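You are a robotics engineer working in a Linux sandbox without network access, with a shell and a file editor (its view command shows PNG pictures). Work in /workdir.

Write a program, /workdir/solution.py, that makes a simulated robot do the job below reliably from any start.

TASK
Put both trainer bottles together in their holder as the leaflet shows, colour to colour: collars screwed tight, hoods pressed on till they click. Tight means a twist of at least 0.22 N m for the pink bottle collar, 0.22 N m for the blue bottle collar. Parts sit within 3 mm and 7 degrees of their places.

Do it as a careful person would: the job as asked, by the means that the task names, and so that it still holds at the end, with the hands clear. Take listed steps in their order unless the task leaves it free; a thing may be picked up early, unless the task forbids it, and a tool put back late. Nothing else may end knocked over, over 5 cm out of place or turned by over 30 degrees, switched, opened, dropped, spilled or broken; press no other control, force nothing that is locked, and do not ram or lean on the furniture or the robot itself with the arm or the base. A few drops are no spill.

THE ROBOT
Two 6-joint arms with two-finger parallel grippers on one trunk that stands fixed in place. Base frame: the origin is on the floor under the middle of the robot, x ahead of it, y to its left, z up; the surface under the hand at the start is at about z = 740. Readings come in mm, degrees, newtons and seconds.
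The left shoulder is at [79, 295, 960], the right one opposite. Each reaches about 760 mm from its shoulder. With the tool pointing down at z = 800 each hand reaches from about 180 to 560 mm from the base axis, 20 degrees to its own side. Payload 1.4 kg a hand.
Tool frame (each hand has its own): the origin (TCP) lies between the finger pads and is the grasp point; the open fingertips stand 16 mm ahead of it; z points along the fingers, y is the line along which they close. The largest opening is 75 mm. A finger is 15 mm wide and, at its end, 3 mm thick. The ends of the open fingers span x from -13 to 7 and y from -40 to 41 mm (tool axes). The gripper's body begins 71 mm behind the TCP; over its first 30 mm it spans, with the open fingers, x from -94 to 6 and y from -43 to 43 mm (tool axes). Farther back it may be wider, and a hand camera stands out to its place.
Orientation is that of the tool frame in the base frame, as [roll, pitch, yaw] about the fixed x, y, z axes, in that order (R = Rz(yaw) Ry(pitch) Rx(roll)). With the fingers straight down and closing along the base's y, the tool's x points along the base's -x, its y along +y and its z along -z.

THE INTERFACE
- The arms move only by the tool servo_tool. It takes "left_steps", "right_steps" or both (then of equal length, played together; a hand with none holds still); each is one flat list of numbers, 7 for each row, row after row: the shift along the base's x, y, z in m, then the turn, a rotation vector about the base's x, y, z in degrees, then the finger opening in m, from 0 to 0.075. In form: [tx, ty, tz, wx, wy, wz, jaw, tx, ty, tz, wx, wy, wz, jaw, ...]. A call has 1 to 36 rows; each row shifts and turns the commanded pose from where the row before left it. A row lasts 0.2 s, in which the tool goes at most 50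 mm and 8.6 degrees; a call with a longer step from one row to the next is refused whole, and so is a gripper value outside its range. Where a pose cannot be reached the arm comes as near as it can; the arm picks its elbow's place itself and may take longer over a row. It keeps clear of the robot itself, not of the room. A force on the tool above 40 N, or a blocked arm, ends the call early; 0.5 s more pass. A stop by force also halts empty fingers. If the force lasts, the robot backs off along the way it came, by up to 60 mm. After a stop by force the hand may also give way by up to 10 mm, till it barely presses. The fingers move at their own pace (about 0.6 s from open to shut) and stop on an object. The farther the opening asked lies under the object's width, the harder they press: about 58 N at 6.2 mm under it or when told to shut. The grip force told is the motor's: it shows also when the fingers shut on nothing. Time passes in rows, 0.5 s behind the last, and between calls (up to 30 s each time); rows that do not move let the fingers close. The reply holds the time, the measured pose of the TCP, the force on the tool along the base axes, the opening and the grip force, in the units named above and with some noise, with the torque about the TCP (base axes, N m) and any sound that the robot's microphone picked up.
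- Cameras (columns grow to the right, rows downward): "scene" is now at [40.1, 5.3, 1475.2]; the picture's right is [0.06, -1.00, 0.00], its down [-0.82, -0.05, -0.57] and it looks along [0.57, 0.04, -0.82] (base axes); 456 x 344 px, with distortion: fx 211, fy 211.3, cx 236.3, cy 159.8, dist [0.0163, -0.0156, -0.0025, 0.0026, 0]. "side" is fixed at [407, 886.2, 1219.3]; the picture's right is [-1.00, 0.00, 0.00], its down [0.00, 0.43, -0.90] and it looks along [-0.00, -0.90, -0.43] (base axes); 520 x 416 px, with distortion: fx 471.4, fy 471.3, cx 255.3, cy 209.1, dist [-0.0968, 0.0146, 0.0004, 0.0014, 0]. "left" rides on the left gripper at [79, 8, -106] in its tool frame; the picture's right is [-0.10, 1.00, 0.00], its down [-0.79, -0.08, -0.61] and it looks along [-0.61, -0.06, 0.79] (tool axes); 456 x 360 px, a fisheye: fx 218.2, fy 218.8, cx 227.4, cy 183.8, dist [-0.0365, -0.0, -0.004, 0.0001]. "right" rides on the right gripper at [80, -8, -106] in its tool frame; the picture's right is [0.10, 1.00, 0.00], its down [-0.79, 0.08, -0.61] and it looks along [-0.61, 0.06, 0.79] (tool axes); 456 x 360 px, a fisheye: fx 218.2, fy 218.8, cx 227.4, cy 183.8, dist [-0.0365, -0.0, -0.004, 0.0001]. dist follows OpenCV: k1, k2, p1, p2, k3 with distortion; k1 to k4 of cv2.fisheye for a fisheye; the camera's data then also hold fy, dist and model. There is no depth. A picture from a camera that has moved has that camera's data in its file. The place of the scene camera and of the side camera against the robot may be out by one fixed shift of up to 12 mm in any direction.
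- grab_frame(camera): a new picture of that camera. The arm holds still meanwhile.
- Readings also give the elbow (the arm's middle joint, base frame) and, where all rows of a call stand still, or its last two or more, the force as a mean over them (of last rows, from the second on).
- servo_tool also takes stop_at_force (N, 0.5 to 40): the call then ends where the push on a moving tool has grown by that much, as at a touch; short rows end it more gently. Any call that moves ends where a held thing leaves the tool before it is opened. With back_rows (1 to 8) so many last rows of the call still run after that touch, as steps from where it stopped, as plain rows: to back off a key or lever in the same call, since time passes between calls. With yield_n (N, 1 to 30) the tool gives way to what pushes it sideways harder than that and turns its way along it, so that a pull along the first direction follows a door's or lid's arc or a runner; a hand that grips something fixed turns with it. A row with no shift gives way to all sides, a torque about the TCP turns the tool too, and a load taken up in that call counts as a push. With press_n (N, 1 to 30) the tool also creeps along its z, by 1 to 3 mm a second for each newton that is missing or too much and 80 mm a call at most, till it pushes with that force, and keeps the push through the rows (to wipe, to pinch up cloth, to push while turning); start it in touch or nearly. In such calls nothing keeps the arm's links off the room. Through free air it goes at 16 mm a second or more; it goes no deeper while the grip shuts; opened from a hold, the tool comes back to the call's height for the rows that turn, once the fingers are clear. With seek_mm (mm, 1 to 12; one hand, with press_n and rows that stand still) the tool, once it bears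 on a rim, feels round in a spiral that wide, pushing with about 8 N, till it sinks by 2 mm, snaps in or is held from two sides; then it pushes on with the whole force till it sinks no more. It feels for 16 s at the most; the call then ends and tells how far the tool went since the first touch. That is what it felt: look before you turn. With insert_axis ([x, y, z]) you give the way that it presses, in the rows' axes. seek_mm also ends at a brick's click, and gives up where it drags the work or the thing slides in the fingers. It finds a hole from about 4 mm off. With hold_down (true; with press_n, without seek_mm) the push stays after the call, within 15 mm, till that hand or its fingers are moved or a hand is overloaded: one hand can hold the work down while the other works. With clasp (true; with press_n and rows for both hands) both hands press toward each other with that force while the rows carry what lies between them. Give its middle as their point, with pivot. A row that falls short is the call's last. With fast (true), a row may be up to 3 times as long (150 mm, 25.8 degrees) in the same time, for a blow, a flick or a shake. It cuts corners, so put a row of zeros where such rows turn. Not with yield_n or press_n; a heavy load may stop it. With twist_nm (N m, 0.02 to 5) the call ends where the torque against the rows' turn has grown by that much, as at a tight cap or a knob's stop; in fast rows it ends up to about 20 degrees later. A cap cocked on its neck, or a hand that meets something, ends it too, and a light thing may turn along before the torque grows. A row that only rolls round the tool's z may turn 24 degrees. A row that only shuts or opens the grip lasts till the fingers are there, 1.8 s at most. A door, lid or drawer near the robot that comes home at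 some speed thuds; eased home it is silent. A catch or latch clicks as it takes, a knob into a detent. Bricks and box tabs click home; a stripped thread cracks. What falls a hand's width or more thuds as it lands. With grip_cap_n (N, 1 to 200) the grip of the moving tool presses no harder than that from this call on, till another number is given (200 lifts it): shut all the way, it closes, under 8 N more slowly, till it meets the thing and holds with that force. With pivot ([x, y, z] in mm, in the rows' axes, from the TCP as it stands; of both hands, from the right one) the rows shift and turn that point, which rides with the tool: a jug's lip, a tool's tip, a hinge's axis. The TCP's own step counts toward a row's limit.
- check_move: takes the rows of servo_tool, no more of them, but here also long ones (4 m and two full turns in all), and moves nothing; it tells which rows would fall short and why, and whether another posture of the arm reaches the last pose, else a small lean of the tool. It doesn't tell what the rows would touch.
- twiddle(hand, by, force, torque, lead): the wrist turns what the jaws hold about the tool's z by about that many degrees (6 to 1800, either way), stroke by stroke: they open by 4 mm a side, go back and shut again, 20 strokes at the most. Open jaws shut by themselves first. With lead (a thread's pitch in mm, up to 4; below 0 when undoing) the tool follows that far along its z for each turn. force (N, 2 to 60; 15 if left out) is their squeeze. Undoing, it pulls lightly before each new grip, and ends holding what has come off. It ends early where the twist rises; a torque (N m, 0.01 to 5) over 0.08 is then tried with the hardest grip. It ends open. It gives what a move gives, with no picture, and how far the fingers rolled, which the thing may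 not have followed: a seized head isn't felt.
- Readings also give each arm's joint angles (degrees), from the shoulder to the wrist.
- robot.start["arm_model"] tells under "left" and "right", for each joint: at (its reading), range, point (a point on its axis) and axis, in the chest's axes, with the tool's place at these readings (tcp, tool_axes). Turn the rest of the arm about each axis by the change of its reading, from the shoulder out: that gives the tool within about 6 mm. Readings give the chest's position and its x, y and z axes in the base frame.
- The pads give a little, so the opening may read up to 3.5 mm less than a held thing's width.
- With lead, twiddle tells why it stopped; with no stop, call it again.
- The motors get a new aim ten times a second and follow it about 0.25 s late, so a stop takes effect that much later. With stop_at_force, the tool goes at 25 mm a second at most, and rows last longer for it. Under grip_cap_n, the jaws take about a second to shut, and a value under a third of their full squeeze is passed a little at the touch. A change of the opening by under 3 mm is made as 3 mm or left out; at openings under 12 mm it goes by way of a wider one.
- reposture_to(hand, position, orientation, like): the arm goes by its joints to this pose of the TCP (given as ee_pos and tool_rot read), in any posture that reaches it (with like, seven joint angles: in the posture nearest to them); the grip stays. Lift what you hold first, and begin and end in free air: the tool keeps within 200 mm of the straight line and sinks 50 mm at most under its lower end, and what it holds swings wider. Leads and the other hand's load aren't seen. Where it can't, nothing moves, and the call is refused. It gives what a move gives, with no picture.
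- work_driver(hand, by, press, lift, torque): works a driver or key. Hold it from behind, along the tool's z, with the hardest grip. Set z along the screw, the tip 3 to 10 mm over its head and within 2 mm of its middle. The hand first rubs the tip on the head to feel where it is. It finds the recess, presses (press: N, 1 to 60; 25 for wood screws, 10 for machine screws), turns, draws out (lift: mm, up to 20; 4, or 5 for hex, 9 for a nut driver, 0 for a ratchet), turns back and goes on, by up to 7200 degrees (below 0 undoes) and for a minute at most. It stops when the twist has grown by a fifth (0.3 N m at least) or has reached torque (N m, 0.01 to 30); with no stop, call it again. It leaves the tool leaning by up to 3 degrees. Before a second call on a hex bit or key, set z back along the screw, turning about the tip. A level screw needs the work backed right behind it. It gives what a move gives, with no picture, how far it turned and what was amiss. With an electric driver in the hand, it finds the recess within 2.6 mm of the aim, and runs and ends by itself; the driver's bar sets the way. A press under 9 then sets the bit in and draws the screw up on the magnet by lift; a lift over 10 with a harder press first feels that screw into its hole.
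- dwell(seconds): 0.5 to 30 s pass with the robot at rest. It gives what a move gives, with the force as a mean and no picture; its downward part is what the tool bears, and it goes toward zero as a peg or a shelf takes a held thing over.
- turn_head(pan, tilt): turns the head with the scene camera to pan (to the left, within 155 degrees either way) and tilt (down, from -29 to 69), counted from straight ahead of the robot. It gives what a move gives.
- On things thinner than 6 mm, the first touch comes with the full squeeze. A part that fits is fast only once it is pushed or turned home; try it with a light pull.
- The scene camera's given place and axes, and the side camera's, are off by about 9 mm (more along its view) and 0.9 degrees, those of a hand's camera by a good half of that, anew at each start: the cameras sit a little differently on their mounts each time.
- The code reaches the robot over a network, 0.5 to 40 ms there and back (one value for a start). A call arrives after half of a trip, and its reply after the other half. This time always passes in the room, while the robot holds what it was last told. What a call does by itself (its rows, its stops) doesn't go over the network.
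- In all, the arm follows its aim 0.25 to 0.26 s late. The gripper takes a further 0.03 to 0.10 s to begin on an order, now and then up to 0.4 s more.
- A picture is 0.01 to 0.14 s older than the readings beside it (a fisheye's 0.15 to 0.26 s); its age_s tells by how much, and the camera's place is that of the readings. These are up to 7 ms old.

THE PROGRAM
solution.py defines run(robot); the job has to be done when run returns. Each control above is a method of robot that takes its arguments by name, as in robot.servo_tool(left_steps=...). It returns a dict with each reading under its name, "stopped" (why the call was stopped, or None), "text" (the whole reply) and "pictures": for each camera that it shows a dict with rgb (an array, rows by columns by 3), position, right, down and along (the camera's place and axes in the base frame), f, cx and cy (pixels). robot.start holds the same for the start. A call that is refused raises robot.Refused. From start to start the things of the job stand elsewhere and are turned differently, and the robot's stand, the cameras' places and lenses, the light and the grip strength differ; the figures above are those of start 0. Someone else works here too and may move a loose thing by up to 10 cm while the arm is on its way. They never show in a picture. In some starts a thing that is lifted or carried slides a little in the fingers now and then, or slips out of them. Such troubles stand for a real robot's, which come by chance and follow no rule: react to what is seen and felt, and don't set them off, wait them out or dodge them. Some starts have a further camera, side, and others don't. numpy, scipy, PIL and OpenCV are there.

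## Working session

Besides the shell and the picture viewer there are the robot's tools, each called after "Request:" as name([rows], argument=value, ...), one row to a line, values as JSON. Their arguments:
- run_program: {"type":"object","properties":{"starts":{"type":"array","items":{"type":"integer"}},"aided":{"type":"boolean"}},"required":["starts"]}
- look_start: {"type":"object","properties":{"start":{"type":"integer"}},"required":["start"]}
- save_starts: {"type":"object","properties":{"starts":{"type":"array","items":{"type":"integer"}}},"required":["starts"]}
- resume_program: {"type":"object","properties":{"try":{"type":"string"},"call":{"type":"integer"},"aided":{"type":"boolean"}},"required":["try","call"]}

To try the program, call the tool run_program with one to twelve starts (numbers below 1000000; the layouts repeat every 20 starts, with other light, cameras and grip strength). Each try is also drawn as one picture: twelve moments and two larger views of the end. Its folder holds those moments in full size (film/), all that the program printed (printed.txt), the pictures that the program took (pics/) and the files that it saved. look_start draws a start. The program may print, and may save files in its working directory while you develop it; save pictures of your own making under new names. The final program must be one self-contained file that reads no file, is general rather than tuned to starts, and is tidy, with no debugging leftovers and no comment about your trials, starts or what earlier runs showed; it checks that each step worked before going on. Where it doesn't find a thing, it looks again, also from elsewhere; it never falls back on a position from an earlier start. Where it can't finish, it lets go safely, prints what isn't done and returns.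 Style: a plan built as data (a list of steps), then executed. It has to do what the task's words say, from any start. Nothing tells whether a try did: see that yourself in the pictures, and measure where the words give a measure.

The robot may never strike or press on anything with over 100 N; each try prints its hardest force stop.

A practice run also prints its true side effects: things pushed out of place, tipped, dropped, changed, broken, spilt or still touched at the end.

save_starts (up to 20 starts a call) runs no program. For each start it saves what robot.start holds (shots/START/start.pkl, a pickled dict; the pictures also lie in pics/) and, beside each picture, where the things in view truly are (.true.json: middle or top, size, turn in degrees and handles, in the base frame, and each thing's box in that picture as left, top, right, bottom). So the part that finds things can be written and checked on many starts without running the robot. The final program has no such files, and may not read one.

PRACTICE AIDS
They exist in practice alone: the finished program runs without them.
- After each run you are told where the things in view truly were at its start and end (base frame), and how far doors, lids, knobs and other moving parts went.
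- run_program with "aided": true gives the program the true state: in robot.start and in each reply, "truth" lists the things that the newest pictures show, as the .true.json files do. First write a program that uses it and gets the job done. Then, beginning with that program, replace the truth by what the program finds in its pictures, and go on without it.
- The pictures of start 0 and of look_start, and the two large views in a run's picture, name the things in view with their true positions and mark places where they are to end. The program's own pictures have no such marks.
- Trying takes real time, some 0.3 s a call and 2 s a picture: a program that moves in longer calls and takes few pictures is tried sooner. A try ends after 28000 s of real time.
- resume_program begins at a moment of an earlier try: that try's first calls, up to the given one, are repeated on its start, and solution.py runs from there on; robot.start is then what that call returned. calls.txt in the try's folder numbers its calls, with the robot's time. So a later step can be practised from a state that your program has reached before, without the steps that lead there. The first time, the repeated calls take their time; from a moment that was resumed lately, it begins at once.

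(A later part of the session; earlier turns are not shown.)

```bash
cd /workdir; ls; cat t_mock.py; cat t_all.sh
```

```text
build.py
caltest.py
dev
e1.py
e2.py
ed.py
errfit.py
errfit2.py
fingfit.py
fitk.py
kin.py
lk.py
pics
runs
sfm.py
shapefit.py
shapefit2.py
shots
show.py
solution.py
src
start0
t_all.sh
t_arm.py
t_body.py
t_calls.py
t_col.py
t_col2.py
t_find.py
t_hold.py
t_hold2.py
t_hold3.py
t_k.py
t_lag.py
t_lag2.py
t_leaf.py
t_mock.py
t_moved.py
t_ov.py
t_plan.py
t_play.py
t_res.py
t_scr.py
t_stiff.py
t_stiff2.py
t_sv.py
t_sv2.py
t_two.py
t_wb.py
t_zoom.py
tl.py
up.py
v
"""Kinematic mock with perfect sight: python3 t_mock.py layout [dx dy] [-v]"""
import sys,os,pickle,time,traceback; sys.path.insert(0,'/workdir'); sys.path.insert(0,'/workdir/dev')
import numpy as np, sol as S, tl
from sol import *
from tools import truth_poses
from scipy.spatial.transform import Rotation
V='-v' in sys.argv; R='-r' in sys.argv; os.makedirs('/tmp/mockpics',exist_ok=True)
COL=dict(pink=(225,120,140),blue=(50,110,185),green=(70,170,100),yellow=(225,185,90),white=(232,232,230),dark=(30,30,30))
class Mock:
    class Refused(Exception): pass
    def __init__(s,n,shift):
        s.start=pickle.load(open(f'/workdir/shots/{n}/start.pkl','rb')); s.pose={h:read_pose(s.start,h) for h in SIDE}; s.jaw={h:75 for h in SIDE}; s.t=0; s.calls=0; s.pics=0
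        tp=truth_poses(tl.truth(n)); s.T={k:sorted(v,key=lambda t:-t.p[1]*(1 if k[0]=='pink' else -1))[0] for k,v in tp.items()}
        for c in COLOURS: s.T[c,'well']=s.T[c,'well'].moved(np.r_[shift,0])
        s.arm={h:Arm(h,s.start) for h in SIDE}; s.held={h:None for h in SIDE}; s.left=dict(pink=430.,blue=700.); s.wind=dict.fromkeys(COLOURS,0.); s.on=set(); s.heard=None; s.snapped=set(); s.push=dict.fromkeys(SIDE,0); s.worst=(99,)
        s.peak=dict.fromkeys(COLOURS,0.); s.discs=[Pose(np.eye(3),s.T[c,'ring'].p) for c in COLOURS]
    def tool(s,h): return s.arm[h].tool(inverse(h,s.pose[h]))
    def seat(s,k): return s.T[k[0],'well'].p+UP*(PLATE+HANDLING[k[1]].seat)
    def reply(s):
        r=dict(stopped=None,time_s=s.t,text='',heard=s.heard); s.heard=None
        for h,p in s.pose.items():
            q=np.degrees(inverse(h,p)); g=SIDE[h]; k=s.held[h] and s.held[h][0]
            r.update({h+'_ee_pos':list(p.p),h+'_tool_rot':list(Rotation.from_matrix(p.R).as_euler('xyz',degrees=True)),h+'_joint angles':[-g*q[0],q[1],0,q[2],q[3],90-g*q[4],-g*q[5]],
              h+'_gripper_width':HANDLING[k[1]].width-1 if k else s.jaw[h],h+'_grip_force':15*bool(k),h+'_contact_force':[0,0,s.push[h]],h+'_wrist_torque':[0,0,s.wind[k[0]]*(1 if k[1]=='collar' else -1) if k else 0]})
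        return r
    def row(s,h,r):
        before=s.tool(h); s.pose[h]=s.pose[h].nudged(np.r_[np.radians(r[3:6]),r[:3]*1000]); s.jaw[h]=r[6]*1000
        q=inverse(h,s.pose[h]); assert joint_room(q)>-4.5,('unreachable row',h,q)
        tool=s.tool(h)
        if s.held[h]:
            k,place=s.held[h]; c=k[0]
            if s.jaw[h]>HANDLING[k[1]].width:
                s.held[h]=None; s.wind[c]=0
                if norm((s.T[k].p-s.seat(k))[:2])<3:
                    s.on.add(k); s.T[k]=Pose(rz(s.T[k].yaw),s.seat(k)+UP*(s.left[c]/120*(k[1]=='collar')+3*(k[1]=='hood' and c not in s.snapped)))
            elif k[1]=='collar' and norm((s.T[k].p-s.seat(k))[:2])<3 and s.T[k].p[2]<s.seat(k)[2]+7:
                d=-np.degrees(before.gap(tool)[2]); used=min(max(d,0),s.left[c]); s.left[c]-=used; d-=used
                if s.held[OTHER[h]]: s.wind[c]+=d/30; s.peak[c]=max(s.peak[c],s.wind[c])
                else:
                    assert d>-.5 or s.peak[c]>.22,('unscrews',d)
                    for kk in ('bottle','ring'): s.T[c,kk]=Pose(rz(-np.radians(d))@s.T[c,kk].R,s.T[c,kk].p)
                s.T[k]=Pose(rz(s.T[k].yaw),s.seat(k)+UP*s.left[c]/120)
            elif k not in s.on or k[1]!='bottle': s.T[k]=tool@place
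        else:
            for k,P in s.T.items():
                if k[1]!='well' and s.jaw[h]<HANDLING[k[1]].width and s.was[h]>HANDLING[k[1]].width:
                    d=P.local(tool.apply(PINCH))
                    if norm(d[:2])<3 and abs(d[2]-HANDLING[k[1]].grasp+9*(k[1]=='bottle'))<(11 if k[1]=='bottle' else 3): s.held[h]=k,tool.inverse()@P
            s.push[h]=0
            for c in COLOURS:
                d=s.T[c,'hood'].local(tool.apply(np.array([FINGER_FRONT,0,FINGER_TIP])))
                if s.jaw[h]<1 and not s.held[h] and norm(d[:2])<4 and d[2]<44:
                    s.push[h]=4*(44-d[2])
                    if s.push[h]>17 and c not in s.snapped: s.snapped.add(c); s.heard='snap'; s.T[c,'hood']=s.T[c,'hood'].moved(-3*UP)
        s.was=dict(s.jaw)
    was=dict(left=75,right=75)
    def servo_tool(s,**kw):
        rows={h:np.reshape(kw[h+'_steps'],(-1,7)) for h in SIDE if h+'_steps' in kw}; n=len(next(iter(rows.values()))); assert 0<n<=36
        for i in range(n):
            for h,R in rows.items():
                assert np.linalg.norm(R[i,:3])<=.05 and np.linalg.norm(R[i,3:6])<=8.6,R[i]
                s.row(h,R[i])
            B=[np.r_[placed(s.tool(h),gripper_balls(max(s.jaw[h],53*bool(s.held[h])))),link_balls(s.arm[h],inverse(h,s.pose[h]))] for h in SIDE]
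            s.worst=min(s.worst,(round(gap(*B),1),s.calls))
        s.t+=n*.2+.5; s.calls+=1
        return s.reply()
    cache={}
    def grab_frame(s,camera):
        s.pics+=1; s.t+=.3; s.calls+=1
        if not R: return dict(pictures={camera:s.start['pictures'][camera]})
        arm=s.arm[camera]; cam=s.tool(camera)@arm.mount(); lens=arm.lens; rep=s.reply(); width=lambda h:rep[h+'_gripper_width']
        if camera not in s.cache: v,u=np.indices(lens.size); s.cache[camera]=lens.rays(np.c_[u.ravel(),v.ravel()].astype(float))
        local=s.cache[camera]; rays=local@cam.R.T; key=camera,round(width(camera))
        if key not in s.cache:
            m=arm.gripper_mask(key[1],3).ravel(); d=np.full(len(rays),np.inf); d[m]=first_hit(Gripper(key[1]),Pose(np.eye(3),np.zeros(3)),arm.mount().p,local[m]@arm.mount().R.T)[0]; s.cache[key]=d
        depth=s.cache[key].copy(); im=np.where(np.isfinite(depth)[:,None],np.float32([30,30,30]),np.float32([170,172,165]))
        things=[(Gripper(width(OTHER[camera])),s.tool(OTHER[camera]),'dark')]+[(DISC,P,'white') for P in s.discs]
        for k,P in s.T.items():
            part=Part(k[1],k[0],P)
            for h in SIDE:
                if s.held[h] and s.held[h][0]==k: s.arm[h].jaw=width(h); part.arm=s.arm[h]; part.place=s.held[h][1]
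            things.append((part.shape,P,part.paint))
        for shape,P,paint in things:
            d,what=first_hit(shape,P,cam.p,rays); k=np.nonzero(d<depth)[0]; depth[k]=d[k]; im[k]=COL[paint]
            if shape is SHAPES['bottle']: z=P.local(cam.p+rays[k]*d[k,None])[:,2]; im[k[(z<66.4)|(z>78.6)]]=COL['white']
        im=cv2.GaussianBlur(im.reshape(*lens.size,3),(0,0),.7)+np.random.default_rng(s.pics).normal(0,1.5,(*lens.size,3))
        im=np.clip(im,0,255).astype(np.uint8); cv2.imwrite(f'/tmp/mockpics/{s.calls:04d}.png',im[::-1,::-1,::-1]) if V else 0
        return dict(pictures={camera:dict(rgb=im)})
def main(n,shift,hook=None):
    os.chdir('/workdir'); m=Mock(n,shift)
    def sync(w):
        for k,p in w.parts.items(): p.place=p.arm.tool().inverse()@m.T[k] if p.arm else m.T[k]
    def observe(w,shot,parts=None): sync(w); return {p:1. for p in w.known()}
    def survey(s):
        s.tour(np.zeros(3)); sync(s.world); s.world.note_fixtures()
    def calib(w,shots): w.cov[:54,:54]=np.diag(np.r_[Arm.SPREAD,Arm.SPREAD]**2)*np.diag(np.tile(np.r_[np.full(21,.01),np.ones(6)],2))
    if R: S.World.calibrate=calib
    else: S.Rig.survey=survey; S.World.observe=observe; S.World.refit=lambda w,*a:(sync(w),True)[1]; S.World.find=lambda w,*a:sync(w)
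    if hook: hook(m)
    for name in ('fit','screw_down','tighten','align','click','check'):
        def wrapd(f,name=name):
            def g(s,part):
                t,c=m.t,time.process_time()
                try: f(s,part)
                except Stuck:
                    if V: traceback.print_exc()
                    raise
                finally:
                    if V: print(f'  {name} {part}: {m.t-t:.0f} s, cpu {time.process_time()-c:.1f}',m.worst,flush=True)
            return g
        setattr(S.Worker,name,wrapd(getattr(S.Worker,name)))
    t0=time.time(); print('== layout',n,shift,[m.T[c,'well'].p[:2].round() for c in COLOURS],flush=True)
    S.run(m); print('   t',round(m.t),'calls',m.calls,'pics',m.pics,'cpu',round(time.time()-t0),'on',len(m.on),'snap',len(m.snapped),{c:round(v,2) for c,v in m.peak.items()},'ring err',[round(np.degrees(wrap(m.T[c,'ring'].yaw-m.T[c,'well'].yaw,np.pi)),1) for c in COLOURS],'gap',m.worst,flush=True)
if __name__=='__main__':
    a=[float(v) for v in sys.argv[1:] if v not in('-v','-r')]; main(int(a[0]),a[1:3] or [0,0])
cd /workdir; rm -rf /tmp/mock; mkdir -p /tmp/mock; export OMP_NUM_THREADS=1 OPENBLAS_NUM_THREADS=1
(seq 0 19 | xargs -P2 -I{} sh -c 'python3 t_mock.py {} > /tmp/mock/{}.txt 2>&1'); for i in $(seq 0 19); do sed 's/np.float64//g;s/array//g' /tmp/mock/$i.txt | grep -v "^Both" | tail -6 | tr '\n' ' ' | cut -c1-400; echo; done
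```

```bash
cd /workdir; cat t_calls.py t_two.py t_play.py lk.py; ls runs | tr '\n' ' '; df -h . | tail -1
```

```text
import sys; sys.path.insert(0,'/workdir/dev')
from tools import *
import glob
def calls(d):
    f=open(glob.glob(f'/workdir/runs/*{d}*/calls.pkl')[0],'rb')
    while True:
        try: yield pickle.load(f)
        except Exception: return
if __name__=='__main__':
  d,a,b=sys.argv[1],int(sys.argv[2]),int(sys.argv[3])
  for n,name,kw,e in calls(d):
    if a<=n<=b and name=='servo_tool':
        for h in SIDE:
            if h+'_steps' in kw:
                R=np.reshape(kw[h+'_steps'],(-1,7)); P=read_pose(e,h)
                print(n,h[0],len(R),'d',R[:,:3].sum(0)*1000,R[:,3:6].sum(0),'jaw',round(R[-1,6]*1000),{k:v for k,v in kw.items() if 'steps' not in k},'->',P.p,f'head {heading(P):.0f} tilt {np.degrees(np.arctan2(P.R[:,2]@rz(np.radians(heading(P)))[:,0],-P.R[2,2])):.0f}','q',np.degrees(read_joints(e,h)).round(),'F',e[h+'_contact_force'],'T',e[h+'_wrist_torque'],'w',e[h+'_gripper_width'],e[h+'_grip_force'],e['stopped'] or '')
from t_calls import *
d,a,b=sys.argv[1],int(sys.argv[2]),int(sys.argv[3])
T=None
for n,name,kw,e in calls(d):
    if a<=n<=b:
        if name=='servo_tool':
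            o=''
            for h in SIDE:
                P=read_pose(e,h); mv=''
                if h+'_steps' in kw: R=np.reshape(kw[h+'_steps'],(-1,7)); mv=f"{len(R)}x d{R[:,:3].sum(0)*1000} r{R[:,5].sum():.0f}"
                if mv or e[h+'_grip_force']>2: o+=f" | {h[0]} {mv} {P.p} h{heading(P):.1f} F{e[h+'_contact_force']} T{e[h+'_wrist_torque']} w{e[h+'_gripper_width']} g{e[h+'_grip_force']}"
            print(n,o,(e['stopped'] or '')[:40],e.get('heard') or '')
        elif len(sys.argv)>4 and e.get('truth'):
            print(n,'   truth',[(t['name'].split()[-1],t['centre'],t['yaw'],t['tilt']) for t in e['truth'] if sys.argv[4] in t['name']])
from t_calls import *
import pickle
np.set_printoptions(precision=2,formatter={'float':lambda x:'%6.2f'%x})
def series(d):
    """per hand: (n, commanded joint path incl. start, measured q, F, options, flags)"""
    st=pickle.load(open(glob.glob(f'/workdir/runs/*{d}*/start.pkl')[0],'rb')); aim={h:read_pose(st,h) for h in SIDE}; out={h:[] for h in SIDE}; clean={h:True for h in SIDE}
    for n,name,kw,e in calls(d):
        if name!='servo_tool': continue
        for h in SIDE:
            if h+'_steps' not in kw: continue
            path=[aim[h]]
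            for r in np.reshape(kw[h+'_steps'],(-1,7)): path.append(path[-1].nudged(np.r_[np.radians(r[3:6]),r[:3]*1000]))
            P=read_pose(e,h); odd=bool(e['stopped'] or 'out of reach' in e['text'])
            if odd:
                fine=[x for a,b in zip(path,path[1:]) for x in between(a,b,20)]; k=int(np.argmin([norm(x.p-P.p) for x in fine])); path=[path[0],fine[k]]; clean[h]=False
            aim[h]=path[-1]; Q=[inverse(h,x) for x in path]; q=inverse(h,P)
            if q is not None and all(x is not None for x in Q): out[h].append((n,np.degrees(Q),np.degrees(q),np.array(e[h+'_contact_force']),odd,clean[h],e[h+'_grip_force'],'stop_at_force' in kw))
    return out
if __name__=='__main__':
    d,h,a,b=sys.argv[1],sys.argv[2],int(sys.argv[3]),int(sys.argv[4]); prev=None
    for n,Q,q,F,odd,clean,g,_ in series(d)[h]:
        if a<=n<=b: print(n,len(Q)-1,'cmd',Q[-1]-Q[0],'moved',q-prev,'lag',Q[-1]-q,'!'*odd)
        prev=q
import sys,pickle; sys.path.insert(0,'/workdir/dev')
from tools import *
import re
src=open('/workdir/dev/hooks.py').read()
exec(src[:src.index('class Dev')])
def load(f):
    out=[]
    if not os.path.exists(f): return out
    with open(f,'rb') as h:
        while 1:
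            try: out.append(pickle.load(h))
            except EOFError: return out
class Run:
    def __init__(s,d):
        s.d=d; s.calls={c[0]:c for c in load(d+'/calls.pkl')}; s.looks={l[0]:l for l in load(d+'/looks.pkl')}
        n=int(re.search(r'start(\d+)',d).group(1))
        s.start=pickle.load(open(d+'/start.pkl','rb')) if os.path.exists(d+'/start.pkl') else pickle.load(open(f'/workdir/shots/{n}/start.pkl','rb'))
    def at(s,n,after=True):
        _,hand,b,a,sup=s.looks[n]; w=World(s.start); thaw(w,b)
        if after: thaw(w,a)
        arm=w.arms[hand]; return w,Shot(arm,cv2.imdecode(s.calls[n][3]['png'],1),arm.q,arm.jaw)
if __name__=='__main__':
    ims=[];runs={}
    for a in sys.argv[1:]:
        d,n=a.split(':'); r=runs.get(d) or runs.setdefault(d,Run('/workdir/runs/'+d)); raw=n.endswith('r'); n=int(n.rstrip('r')); w,s=r.at(n)
        im=np.ascontiguousarray(cv2.resize(s.rgb[:,:,::-1],None,fx=2,fy=2,interpolation=cv2.INTER_CUBIC)[::-1,::-1] if raw else overlay(w,s,2)); cv2.putText(im,a,(5,20),0,.7,(0,0,255),2); ims.append(im)
    grid(ims,2)
002_start1 003_start1 004_start1 004_start9 005_start1 006_start1 006_start10 006_start15 006_start2 006_start4 007_start20 007_start23 007_start25 007_start26 007_start27 007_start28 007_start31 007_start32 007_start33 007_start36 007_start37 007_start38 008_start42 008_start44 008_start47 008_start50 008_start53 008_start56 009_start44 010_start44 011_start44 012_start44 013_start60 013_start61 013_start62 013_start63 013_start64 013_start65 013_start66 013_start67 013_start68 013_start69 013_start70 013_start71 /dev/vda        252G  3.8G   78G   5% /
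```

```bash
cd /workdir/runs; for s in 65 66 68; do echo "#### $s"; grep -E "=====|FAIL|STOP|HEARD|TEXT|Trace|Error" 013_start$s/out.txt | cut -c1-170 | head -32; done
```

```text
#### 65
===== fit pink bottle call 18 t=16.3 cpu=4
===== fit blue bottle call 48 t=47.5 cpu=6
===== fit pink ring call 75 t=73.4 cpu=8
  FAIL fit pink ring out of the left arm's reach
===== fit pink ring call 109 t=109.5 cpu=12
  FAIL fit pink ring out of the left arm's reach
===== fit pink ring call 129 t=129.1 cpu=14
  FAIL fit pink ring out of the left arm's reach
===== fit pink ring call 150 t=149.7 cpu=16
  FAIL fit pink ring out of the left arm's reach
===== fit pink ring call 170 t=171.7 cpu=18
  FAIL fit pink ring out of the left arm's reach
Traceback (most recent call last):
#### 66
===== fit pink bottle call 18 t=16.7 cpu=13
===== fit blue bottle call 48 t=58.1 cpu=15
===== fit pink ring call 77 t=88.7 cpu=17
  FAIL fit pink ring the pink ring has left the hand
#### 68
===== fit pink bottle call 18 t=16.0 cpu=6
===== fit blue bottle call 46 t=48.0 cpu=8
===== fit pink ring call 83 t=79.4 cpu=11
===== fit blue ring call 111 t=107.3 cpu=13
   STOP 116 stopped in row 5 (right hand): the force on the tool changed by as much as was asked; the commanded pose now lies on the row's line, as far along as the tool 
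   TEXT 116 ["stopped in row 5 (right hand): the force on the tool changed by as much as was asked; the commanded pose now lies on the row's line, as far along as the too
  FAIL fit blue ring the right hand does not get to the blue ring
===== fit blue ring call 138 t=137.7 cpu=16
  FAIL fit blue ring out of the right arm's reach
===== fit blue ring call 171 t=170.6 cpu=19
  FAIL fit blue ring out of the right arm's reach
===== fit blue ring call 191 t=190.9 cpu=21
  FAIL fit blue ring out of the right arm's reach
===== fit blue ring call 211 t=212.8 cpu=23
  FAIL fit blue ring out of the right arm's reach
Traceback (most recent call last):
```

```bash
cd /workdir/runs; grep -E "=====|FAIL|STOP|HEARD|TEXT|Trace|Error" 013_start69/out.txt | cut -c1-150 | tail -48; grep -h "TEXT" 013_start6*/out.txt | head -3 | cut -c1-700
```

```text
===== fit pink bottle call 18 t=16.8 cpu=6
===== fit blue bottle call 57 t=55.5 cpu=9
   STOP 87 stopped in row 7 (right hand): the force on the tool changed by as much as was asked; the commanded pose now lies on the row's line, as far
   TEXT 87 ["stopped in row 7 (right hand): the force on the tool changed by as much as was asked; the commanded pose now lies on the row's line, as f
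===== fit pink ring call 93 t=85.2 cpu=12
  FAIL fit pink ring the left hand does not get to the pink ring
===== fit pink ring call 123 t=120.8 cpu=15
   STOP 128 stopped in row 5 (left hand): the force on the tool changed by as much as was asked; the commanded pose now lies on the row's line, as far
   TEXT 128 ["stopped in row 5 (left hand): the force on the tool changed by as much as was asked; the commanded pose now lies on the row's line, as f
  FAIL fit pink ring the left hand does not get to the pink ring
===== fit pink ring call 150 t=150.6 cpu=17
   STOP 155 stopped in row 5 (left hand): the force on the tool changed by as much as was asked; the commanded pose now lies on the row's line, as far
   TEXT 155 ["stopped in row 5 (left hand): the force on the tool changed by as much as was asked; the commanded pose now lies on the row's line, as f
===== fit blue ring call 183 t=182.1 cpu=20
   STOP 216 stopped in row 3 (right hand): the force on the tool changed by as much as was asked; the commanded pose now lies on the row's line, as fa
   TEXT 216 ["stopped in row 3 (right hand): the force on the tool changed by as much as was asked; the commanded pose now lies on the row's line, as 
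   STOP 231 stopped in row 4 (right hand): the force on the tool changed by as much as was asked; the commanded pose now lies on the row's line, as fa
   TEXT 231 ["stopped in row 4 (right hand): the force on the tool changed by as much as was asked; the commanded pose now lies on the row's line, as 
   STOP 246 stopped in row 6 (right hand): the force on the tool changed by as much as was asked; the commanded pose now lies on the row's line, as fa
   TEXT 246 ["stopped in row 6 (right hand): the force on the tool changed by as much as was asked; the commanded pose now lies on the row's line, as 
   STOP 258 stopped in row 7 (right hand): the force on the tool changed by as much as was asked; the commanded pose now lies on the row's line, as fa
   TEXT 258 ["stopped in row 7 (right hand): the force on the tool changed by as much as was asked; the commanded pose now lies on the row's line, as 
  FAIL fit blue ring the blue ring does not go on
===== fit blue ring call 281 t=256.0 cpu=29
===== fit pink straw call 302 t=277.8 cpu=31
===== fit blue straw call 347 t=313.6 cpu=35
  FAIL fit blue straw the blue straw has left the hand
===== fit blue straw call 410 t=366.4 cpu=41
  FAIL fit blue straw no way to the seat of the blue straw with this grip
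   TEXT 88 ["stopped in row 5 (left hand): the force on the tool changed by as much as was asked; the commanded pose now lies on the row's line, as far along as the tool got"]
   TEXT 115 ["stopped in row 5 (left hand): the force on the tool changed by as much as was asked; the commanded pose now lies on the row's line, as far along as the tool got"]
   TEXT 142 ["stopped in row 5 (left hand): the force on the tool changed by as much as was asked; the commanded pose now lies on the row's line, as far along as the tool got"]
```

```bash
cd /workdir/runs; grep -n -E "=====|FAIL|wring|handles|HEARD" 013_start62/out.txt | cut -c1-260 | sed -n 9,70p
```

```text
232:===== fit pink collar call 331 t=279.9 cpu=31
286:===== screw_down pink collar call 401 t=328.9 cpu=36
287:  handles -136.8
294:  handles -20.4
299:  handles 88.2
304:  handles -177.3
309:  FAIL screw_down pink collar the handles of the pink ring don't show
326:===== screw_down pink collar call 465 t=418.6 cpu=43
327:  handles -38.9
334:  handles 52.7
339:  handles 139.5
344:  handles -131.4
349:  handles -11.0
354:  handles 74.7
358:===== tighten pink collar call 516 t=501.7 cpu=47
359:  handles 74.6
364:  handles 36.0
369:  handles -54.7
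374:  handles -68.5
379:  handles -67.6
384:  handles -74.3
389:  handles -83.5
399:  wring left [(-0.02, -0.08), (-0.07, -0.04), (0.17, 0.06), (0.21, 0.16), (0.23, 0.18), (0.24, 0.17), (0.28, 0.21), (0.29, 0.22), (0.34, 0.27), (0.35, 0.33), (0.39, 0.37), (0.34, 0.33), (0.49, 0.41)] False
403:  wring left [(0.03, 0.02), (-0.08, -0.07), (0.01, -0.19), (0.38, 0.26), (0.43, 0.36), (0.46, 0.4), (0.43, 0.44), (0.48, 0.42), (0.47, 0.44), (0.53, 0.5)] True
408:===== align pink ring call 630 t=643.9 cpu=54
409:  handles -86.1
416:  handles 134.8
421:  handles 103.2
425:===== fit blue collar call 653 t=678.2 cpu=57
459:===== screw_down blue collar call 697 t=720.5 cpu=61
460:  handles -147.6
467:  handles -149.1
472:  handles -152.0
477:  handles 11.2
482:  handles 8.6
487:  handles 166.4
492:  handles -80.7
496:===== tighten blue collar call 754 t=818.9 cpu=68
497:  handles -80.6
502:  handles -98.3
512:  wring right [(0.03, 0.02), (0.14, 0.18), (0.33, 0.27), (0.41, 0.34), (0.48, 0.45)] True
517:===== align blue ring call 794 t=871.1 cpu=72
518:  handles -97.7
525:  handles 151.1
530:  handles 108.7
535:  handles 103.6
539:===== fit pink hood call 831 t=915.5 cpu=76
573:===== click pink hood call 878 t=951.7 cpu=80
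580:  FAIL click pink hood the pink hood has not clicked
597:===== click pink hood call 923 t=999.0 cpu=83
604:  FAIL click pink hood the pink hood has not clicked
621:===== click pink hood call 968 t=1047.4 cpu=86
628:  FAIL click pink hood the pink hood has not clicked
645:===== click pink hood call 1011 t=1093.6 cpu=89
652:  FAIL click pink hood the pink hood has not clicked
```

```bash
cd /workdir/runs; sed -n '286,308p;326,424p;459,538p' 013_start62/out.txt | grep -E "=====|   T |wring|STOP" | sed 's/we \[[^]]*\] y[-0-9]* t[0-9.]*//' | cut -c1-220
```

```text
===== screw_down pink collar call 401 t=328.9 cpu=36
     T   bo [548. -56. 804.] y86 t0 ri [549. -56. 812.] y-137 t0 co [548. -56. 863.] y-175 t0
     T   bo [549. -56. 804.] y2 t0 ri [549. -56. 812.] y140 t0 co [549. -56. 863.] y45 t0
     T   bo [550. -56. 804.] y-49 t0 ri [550. -56. 812.] y89 t0 co [550. -56. 862.] y-95 t0
     T   bo [549. -56. 804.] y-134 t0 ri [549. -56. 812.] y3 t0 co [549. -56. 862.] y124 t0
===== screw_down pink collar call 465 t=418.6 cpu=43
     T   bo [549. -57. 804.] y-176 t0 ri [549. -57. 812.] y-38 t0 co [549. -57. 861.] y-17 t0
     T   bo [549. -56. 804.] y95 t0 ri [549. -56. 812.] y-127 t0 co [549. -56. 860.] y-157 t0
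     T   bo [549. -56. 804.] y3 t0 ri [550. -56. 812.] y140 t0 co [549. -56. 860.] y63 t0
     T   bo [549. -56. 804.] y-89 t0 ri [549. -56. 812.] y49 t0 co [549. -56. 860.] y-77 t0
     T   bo [549. -56. 804.] y-148 t0 ri [549. -56. 812.] y-11 t0 co [549. -56. 859.] y142 t0
     T   bo [549. -56. 804.] y120 t0 ri [549. -55. 812.] y-103 t0 co [549. -56. 858.] y1 t0
     T   bo [549. -56. 804.] y120 t0 ri [549. -55. 812.] y-103 t0 st [549. -55. 824.] y-166 t0 te [549. -55. 881.] y-144 t0 co [549. -56. 858.] y1 t0
===== tighten pink collar call 516 t=501.7 cpu=47
     T   bo [549. -56. 804.] y120 t0 ri [549. -55. 812.] y-103 t0 co [549. -56. 858.] y1 t0
     T   bo [549. -56. 804.] y39 t0 ri [549. -56. 812.] y-144 t0 co [549. -56. 858.] y-139 t0
     T   bo [549. -56. 804.] y-51 t0 ri [549. -55. 812.] y126 t0 co [549. -56. 858.] y94 t0
     T   bo [548. -56. 804.] y-68 t0 ri [549. -55. 812.] y112 t0 co [548. -56. 858.] y60 t0
     T   bo [549. -56. 804.] y-81 t0 ri [549. -55. 812.] y114 t0 co [549. -56. 857.] y40 t0
     T   bo [549. -56. 804.] y-90 t0 ri [549. -56. 812.] y106 t0 co [549. -56. 857.] y19 t0
     T   bo [549. -56. 804.] y-100 t0 ri [549. -56. 812.] y96 t0 co [549. -56. 857.] y3 t0
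  wring left [(-0.02, -0.08), (-0.07, -0.04), (0.17, 0.06), (0.21, 0.16), (0.23, 0.18), (0.24, 0.17), (0.28, 0.21), (0.29, 0.22), (0.34, 0.27), (0.35, 0.33), (0.39, 0.37), (0.34, 0.33), (0.49, 0.41)] False
  wring left [(0.03, 0.02), (-0.08, -0.07), (0.01, -0.19), (0.38, 0.26), (0.43, 0.36), (0.46, 0.4), (0.43, 0.44), (0.48, 0.42), (0.47, 0.44), (0.53, 0.5)] True
     T   bo [550. -56. 804.] y-101 t0 ri [549. -56. 812.] y95 t0 st [549. -56. 824.] y-26 t0 te [549. -56. 881.] y-10 t0 co [550. -56. 857.] y-10 t0
===== align pink ring call 630 t=643.9 cpu=54
     T   bo [550. -56. 804.] y-101 t0 ri [549. -56. 812.] y95 t0 co [550. -56. 857.] y-10 t0
     T   bo [549. -56. 804.] y120 t0 ri [550. -56. 812.] y-44 t0 co [549. -56. 857.] y-150 t0
     T   bo [549. -56. 804.] y88 t0 ri [549. -56. 812.] y-77 t0 co [549. -56. 857.] y177 t0
     T   bo [549. -56. 804.] y88 t0 ri [549. -56. 812.] y-77 t0 st [549. -56. 824.] y163 t0 te [549. -56. 881.] y178 t0 co [549. -56. 857.] y177 t0
===== screw_down blue collar call 697 t=720.5 cpu=61
     T   bo [522.  70. 804.] y-137 t0 ri [522.  70. 812.] y-146 t0 co [522.  70. 863.] y-141 t0
     T   bo [521.  70. 804.] y-139 t0 ri [522.  70. 812.] y-148 t0 co [521.  70. 862.] y79 t0
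     T   bo [521.  70. 804.] y-142 t0 ri [522.  70. 812.] y-151 t0 co [521.  70. 861.] y-61 t0
     T   bo [522.  70. 804.] y-159 t0 ri [522.  70. 812.] y-168 t0 co [522.  70. 860.] y159 t0
     T   bo [522.  70. 804.] y-161 t0 ri [522.  70. 812.] y-170 t0 co [522.  70. 859.] y20 t0
     T   bo [521.  70. 804.] y175 t0 ri [522.  70. 812.] y167 t0 co [521.  70. 858.] y-122 t0
     T   bo [522.  70. 804.] y107 t0 ri [521.  70. 812.] y100 t0 co [522.  70. 858.] y98 t0
     T   bo [522.  70. 804.] y107 t0 ri [521.  70. 812.] y100 t0 st [522.  69. 824.] y126 t0 te [522.  70. 881.] y113 t0 co [522.  70. 858.] y98 t0
===== tighten blue collar call 754 t=818.9 cpu=68
     T   bo [522.  70. 804.] y107 t0 ri [521.  70. 812.] y100 t0 co [522.  70. 858.] y98 t0
     T   bo [522.  70. 804.] y89 t0 ri [522.  70. 812.] y83 t0 co [522.  70. 858.] y80 t0
  wring right [(0.03, 0.02), (0.14, 0.18), (0.33, 0.27), (0.41, 0.34), (0.48, 0.45)] True
     T   bo [522.  70. 804.] y89 t0 ri [521.  70. 812.] y83 t0 st [521.  70. 824.] y107 t0 te [522.  70. 881.] y93 t0 co [522.  70. 858.] y77 t0
===== align blue ring call 794 t=871.1 cpu=72
     T   bo [522.  70. 804.] y89 t0 ri [521.  70. 812.] y83 t0 co [522.  70. 858.] y77 t0
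     T   bo [522.  70. 804.] y-22 t0 ri [523.  70. 812.] y-28 t0 co [522.  70. 857.] y-52 t0
     T   bo [522.  70. 804.] y-64 t0 ri [523.  70. 812.] y-70 t0 co [522.  70. 857.] y-101 t0
     T   bo [522.  70. 804.] y-70 t0 ri [522.  69. 812.] y-75 t0 co [522.  70. 857.] y-107 t0
     T   bo [522.  70. 804.] y-70 t0 ri [522.  69. 812.] y-75 t0 st [523.  70. 824.] y-52 t0 te [523.  70. 881.] y-67 t0 co [522.  70. 857.] y-107 t0
```

```bash
cd /workdir; python3 t_two.py 013_start62 776 830 blue | cut -c1-330
```

```text
776    truth [('bottle', [522.0, 70.0, 804.0], 89.0, 0), ('ring', [522.0, 70.0, 812.0], 83.0, 0), ('collar', [522.0, 70.0, 858.0], 80.0, 0), ('hood', [423.0, -295.0, 766.0], -93.0, 0)]
777  | l 3x d[0. 0. 0.] r0 [522.7  79.3 818.2] h81.3 F[0.3, -0.3, -0.3] T[0.06, -0.03, 0.02] w52.7 g30.8  
778  | l  [522.7  79.3 818.2] h81.3 F[0.3, -0.1, -0.1] T[0.03, -0.02, 0.01] w52.7 g30.9 | r 4x d[-0.5 -0.5  0.9] r0 [514.8  68.4 917. ] h77.8 F[-0.4, -0.8, -1.3] T[-0.02, -0.02, -0.01] w67.9 g0.1  
779    truth [('bottle', [522.0, 70.0, 804.0], 89.0, 0), ('ring', [522.0, 70.0, 812.0], 83.0, 0), ('collar', [522.0, 70.0, 857.0], 80.0, 0), ('hood', [423.0, -295.0, 766.0], -93.0, 0)]
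780  | l  [522.7  79.3 818.3] h81.3 F[-0.9, 0.1, 1.2] T[0.05, 0.02, -0.02] w52.7 g30.9 | r 3x d[  0.2   2.9 -20.5] r0 [514.   69.4 895.7] h78.1 F[3.5, 1.5, 0.1] T[0.0, 0.02, 0.0] w67.9 g0.1  
781    truth [('bottle', [522.0, 70.0, 804.0], 89.0, 0), ('ring', [522.0, 70.0, 812.0], 83.0, 0), ('collar', [522.0, 70.0, 858.0], 80.0, 0), ('hood', [423.0, -295.0, 766.0], -93.0, 0)]
782  | l  [522.7  79.3 818.3] h81.3 F[0.0, 0.1, 0.2] T[0.01, 0.04, -0.04] w52.7 g30.5 | r 4x d[ -0.2  -0.2 -23.8] r0 [513.5  68.4 876.1] h78.1 F[0.5, -0.2, 1.4] T[-0.06, 0.05, 0.02] w67.9 g0.1  
783    truth [('bottle', [522.0, 70.0, 804.0], 89.0, 0), ('ring', [522.0, 70.0, 812.0], 83.0, 0), ('collar', [522.0, 70.0, 858.0], 80.0, 0), ('hood', [423.0, -295.0, 766.0], -93.0, 0)]
784  | l  [522.7  79.3 818.3] h81.3 F[0.3, 0.3, 0.8] T[0.01, 0.01, -0.01] w52.7 g31.2 | r 2x d[1.9 0.7 0.2] r0 [516.7  70.9 876.4] h78.4 F[-4.2, -1.8, -0.5] T[-0.02, -0.03, -0.04] w67.9 g0.0  
785  | l  [522.7  79.3 818.3] h81.3 F[0.1, 0.3, 0.7] T[0.07, -0.02, -0.02] w52.7 g31.3 | r 2x d[-0.7  0.3  0.2] r-0 [516.5  71.  876.6] h78.4 F[0.9, 0.0, 0.0] T[-0.01, -0.01, -0.03] w67.9 g0.2  
786  | l  [522.5  79.4 818.1] h81.2 F[-0.6, -0.2, 0.5] T[0.02, -0.03, -0.02] w52.7 g30.6 | r 3x d[0. 0. 0.] r0 [515.9  70.9 876.4] h78.4 F[-0.2, -1.4, 0.2] T[-0.02, -0.03, 0.03] w50.5 g34.9  
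787  | l  [522.1  79.2 818.4] h81.5 F[1.2, 1.1, 1.1] T[0.15, -0.05, -0.17] w52.7 g33.9 | r 4x d[-1.7 -3.9 -5.9] r-1 [514.8  71.8 875.8] h78.5 F[2.0, 0.4, 1.8] T[-0.1, 0.15, 0.13] w50.5 g35.0  
788  | l  [522.1  79.5 818.4] h81.2 F[2.9, 0.7, 0.7] T[-0.01, 0.01, -0.25] w52.7 g34.2 | r 4x d[-0.3  0.1  0.1] r-2 [514.   71.8 875.8] h77.8 F[2.1, -0.1, 3.6] T[-0.01, 0.09, 0.32] w50.5 g34.6  
789  | l  [521.8  79.6 818.5] h81.1 F[1.4, 1.9, 0.4] T[-0.02, 0.09, -0.33] w52.7 g34.2 | r 4x d[-0.3  0.1  0.1] r-2 [513.5  72.2 875.8] h76.7 F[2.2, -0.2, 3.6] T[-0.03, 0.03, 0.39] w50.5 g35.4  
790  | l  [521.6  79.8 818.5] h81.0 F[1.6, 1.7, 1.2] T[-0.02, 0.09, -0.44] w52.7 g34.3 | r 4x d[-0.3  0.1  0.1] r-2 [513.2  72.8 875.8] h75.0 F[1.8, -0.7, 4.9] T[-0.02, 0.0, 0.47] w50.5 g34.8  
791  | l  [522.1  79.7 818.5] h81.4 F[1.9, 0.3, 0.5] T[0.01, 0.02, -0.04] w52.7 g34.5 | r 3x d[0. 0. 0.] r0 [513.2  69.8 872.6] h73.1 F[-3.4, -1.0, 0.9] T[0.04, -0.04, 0.06] w68.5 g0.1  
792  | l 3x d[0. 0. 0.] r0 [523.4  79.5 819.7] h81.4 F[-2.4, -0.2, 1.3] T[-0.02, 0.0, -0.01] w69.8 g0.0  
793  | r 4x d[-2.4 -1.5 40.8] r0 [510.1  68.1 908.5] h73.0 F[-0.1, 0.0, -1.2] T[0.0, -0.04, 0.04] w68.5 g0.1  
794  | l 5x d[ 6.4 40.9 26.6] r0 [528.4 120.7 843.4] h81.8 F[-0.4, 0.0, -0.9] T[-0.02, -0.01, 0.01] w69.8 g0.0  
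795    truth [('bottle', [522.0, 70.0, 804.0], 89.0, 0), ('ring', [521.0, 70.0, 812.0], 83.0, 0), ('collar', [522.0, 70.0, 858.0], 77.0, 0), ('hood', [423.0, -295.0, 766.0], -93.0, 0)]
796    truth [('bottle', [522.0, 70.0, 804.0], 89.0, 0), ('ring', [521.0, 70.0, 812.0], 83.0, 0), ('collar', [522.0, 70.0, 858.0], 77.0, 0), ('hood', [423.0, -295.0, 766.0], -93.0, 0)]
797  | r 9x d[-106.3 -180.4   49.3] r-10 [ 406.9 -113.   960.6] h63.3 F[2.5, 1.6, 0.6] T[0.03, -0.02, 0.0] w75.0 g0.1  
798  | l 26x d[-12.5 -55.5  67.4] r-38 [513.3  63.7 911.1] h33.3 F[-4.3, 4.2, -1.9] T[-0.03, 0.0, 0.0] w69.8 g0.0  
799    truth [('bottle', [522.0, 70.0, 804.0], 89.0, 0), ('ring', [521.0, 70.0, 812.0], 83.0, 0), ('collar', [522.0, 70.0, 858.0], 77.0, 0), ('hood', [423.0, -295.0, 766.0], -93.0, 0)]
800  | l 3x d[  2.   -0.6 -23.1] r-0 [516.9  61.8 889.5] h33.3 F[0.3, 0.4, 1.2] T[0.02, 0.01, -0.01] w69.8 g0.0  
801    truth [('bottle', [522.0, 70.0, 804.0], 89.0, 0), ('ring', [521.0, 70.0, 812.0], 83.0, 0), ('collar', [522.0, 70.0, 858.0], 77.0, 0), ('hood', [423.0, -295.0, 766.0], -93.0, 0)]
802  | l 4x d[ -1.4   0.6 -23.4] r-0 [516.   63.1 866.1] h33.3 F[-0.9, 0.3, 1.0] T[-0.02, 0.05, 0.01] w69.8 g0.0  
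803    truth [('bottle', [522.0, 70.0, 804.0], 89.0, 0), ('ring', [521.0, 70.0, 812.0], 83.0, 0), ('collar', [522.0, 70.0, 858.0], 77.0, 0), ('hood', [423.0, -295.0, 766.0], -93.0, 0)]
804  | l 2x d[0.6 1.9 0.4] r-0 [516.   65.3 865.1] h33.4 F[1.2, 0.0, 0.0] T[0.01, 0.01, -0.01] w69.8 g0.1  
805  | l 2x d[ 0.5 -0.1  1.1] r-0 [517.3  66.2 865.4] h33.1 F[-1.9, 0.9, -0.6] T[-0.01, -0.01, -0.01] w69.8 g0.1  
806  | l 2x d[-0.6 -0.8  0.7] r0 [517.5  65.3 866.7] h33.1 F[-0.2, 0.8, -0.6] T[0.01, 0.02, -0.01] w69.8 g0.1  
807  | l 3x d[0. 0. 0.] r0 [517.5  65.3 865.9] h33.0 F[-1.2, 1.2, 0.5] T[0.03, -0.02, 0.0] w50.8 g31.7  
808  | l 19x d[ 4.5  5.7 -3.1] r-130 [521.9  71.3 867.7] h-96.4 F[-3.9, 1.6, 2.3] T[0.01, 0.03, 0.04] w50.8 g31.7  
809  | l 3x d[0. 0. 0.] r0 [522.   71.7 868.1] h-96.3 F[1.0, -0.2, -0.2] T[0.0, -0.02, 0.01] w68.8 g0.0  
810    truth [('bottle', [522.0, 70.0, 804.0], -22.0, 0), ('ring', [523.0, 70.0, 812.0], -28.0, 0), ('collar', [522.0, 70.0, 857.0], -52.0, 0), ('hood', [423.0, -295.0, 766.0], -93.0, 0)]
811    truth [('bottle', [522.0, 70.0, 804.0], -22.0, 0), ('ring', [523.0, 70.0, 812.0], -28.0, 0), ('collar', [522.0, 70.0, 857.0], -52.0, 0), ('hood', [423.0, -295.0, 766.0], -93.0, 0)]
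812  | l 13x d[-3.6 -5.   1.4] r89 [518.7  66.  867.3] h-8.4 F[0.9, 0.0, 0.1] T[-0.02, 0.0, -0.03] w68.8 g0.1  
813    truth [('bottle', [522.0, 70.0, 804.0], -22.0, 0), ('ring', [523.0, 70.0, 812.0], -28.0, 0), ('collar', [522.0, 70.0, 857.0], -52.0, 0), ('hood', [423.0, -295.0, 766.0], -93.0, 0)]
814  | l 2x d[-1.8  2.3  1.3] r0 [514.5  69.3 865.4] h-7.5 F[3.6, -1.5, -1.0] T[0.02, 0.03, -0.05] w68.8 g0.0  
815  | l 2x d[ 1.8 -0.8  2.4] r-0 [516.4  68.6 867.4] h-7.5 F[1.5, -1.1, 0.1] T[0.02, 0.0, -0.02] w68.8 g0.1  
816  | l 2x d[ 0.1 -0.   0.5] r-0 [517.   68.6 867.8] h-7.7 F[-0.9, 0.8, -0.8] T[0.0, 0.01, 0.04] w68.8 g0.0  
817  | l 3x d[0. 0. 0.] r0 [517.6  68.5 868.8] h-7.6 F[-1.2, 1.0, 0.0] T[-0.01, -0.04, 0.04] w50.8 g33.2  
818  | l 9x d[ 0.4  3.  -3.9] r-49 [519.4  71.  867.8] h-56.3 F[1.5, -0.7, 2.7] T[0.02, 0.04, 0.05] w50.8 g32.8  
819  | l 3x d[0. 0. 0.] r0 [518.7  71.7 866.7] h-56.3 F[0.9, 0.3, 0.7] T[0.01, 0.0, 0.01] w68.8 g0.1  
820    truth [('bottle', [522.0, 70.0, 804.0], -64.0, 0), ('ring', [523.0, 70.0, 812.0], -70.0, 0), ('collar', [522.0, 70.0, 857.0], -101.0, 0), ('hood', [423.0, -295.0, 766.0], -93.0, 0)]
821    truth [('bottle', [522.0, 70.0, 804.0], -64.0, 0), ('ring', [523.0, 70.0, 812.0], -70.0, 0), ('collar', [522.0, 70.0, 857.0], -101.0, 0), ('hood', [423.0, -295.0, 766.0], -93.0, 0)]
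822  | l 5x d[-1.6 -2.6 -0.9] r28 [516.3  68.2 863.5] h-29.6 F[3.2, -0.7, -0.4] T[0.03, 0.0, -0.04] w68.8 g0.0  
823    truth [('bottle', [522.0, 70.0, 804.0], -64.0, 0), ('ring', [523.0, 70.0, 812.0], -70.0, 0), ('collar', [522.0, 70.0, 857.0], -101.0, 0), ('hood', [423.0, -295.0, 766.0], -93.0, 0)]
824  | l 2x d[0.9 2.1 5.2] r0 [516.5  70.2 867.3] h-29.1 F[2.1, -1.1, -0.7] T[-0.01, 0.03, -0.05] w68.8 g0.1  
825  | l 2x d[0.7 0.3 0.9] r-0 [517.7  70.4 868.6] h-29.0 F[1.1, -0.6, -1.5] T[0.01, 0.03, -0.02] w68.8 g0.1  
826  | l 2x d[-0.3  0.1  0.1] r-0 [517.7  70.3 868.7] h-29.0 F[0.5, -0.4, -0.9] T[-0.05, 0.04, -0.04] w68.8 g0.0  
827  | l 3x d[0. 0. 0.] r0 [517.6  70.2 868.8] h-28.9 F[3.5, -1.5, -0.2] T[0.0, 0.02, -0.01] w50.5 g34.7  
828  | l 3x d[-0.7 -0.6 -6. ] r-7 [518.4  70.1 867.3] h-34.9 F[-1.7, 1.5, 2.3] T[0.06, 0.06, 0.06] w50.5 g34.8  
829  | l 3x d[0. 0. 0.] r0 [518.3  69.5 866.7] h-35.5 F[-2.4, 1.1, -0.2] T[0.01, -0.02, 0.06] w68.5 g0.0  
830    truth [('bottle', [522.0, 70.0, 804.0], -70.0, 0), ('ring', [522.0, 69.0, 812.0], -75.0, 0), ('collar', [522.0, 70.0, 857.0], -107.0, 0), ('hood', [423.0, -295.0, 766.0], -93.0, 0)]
```

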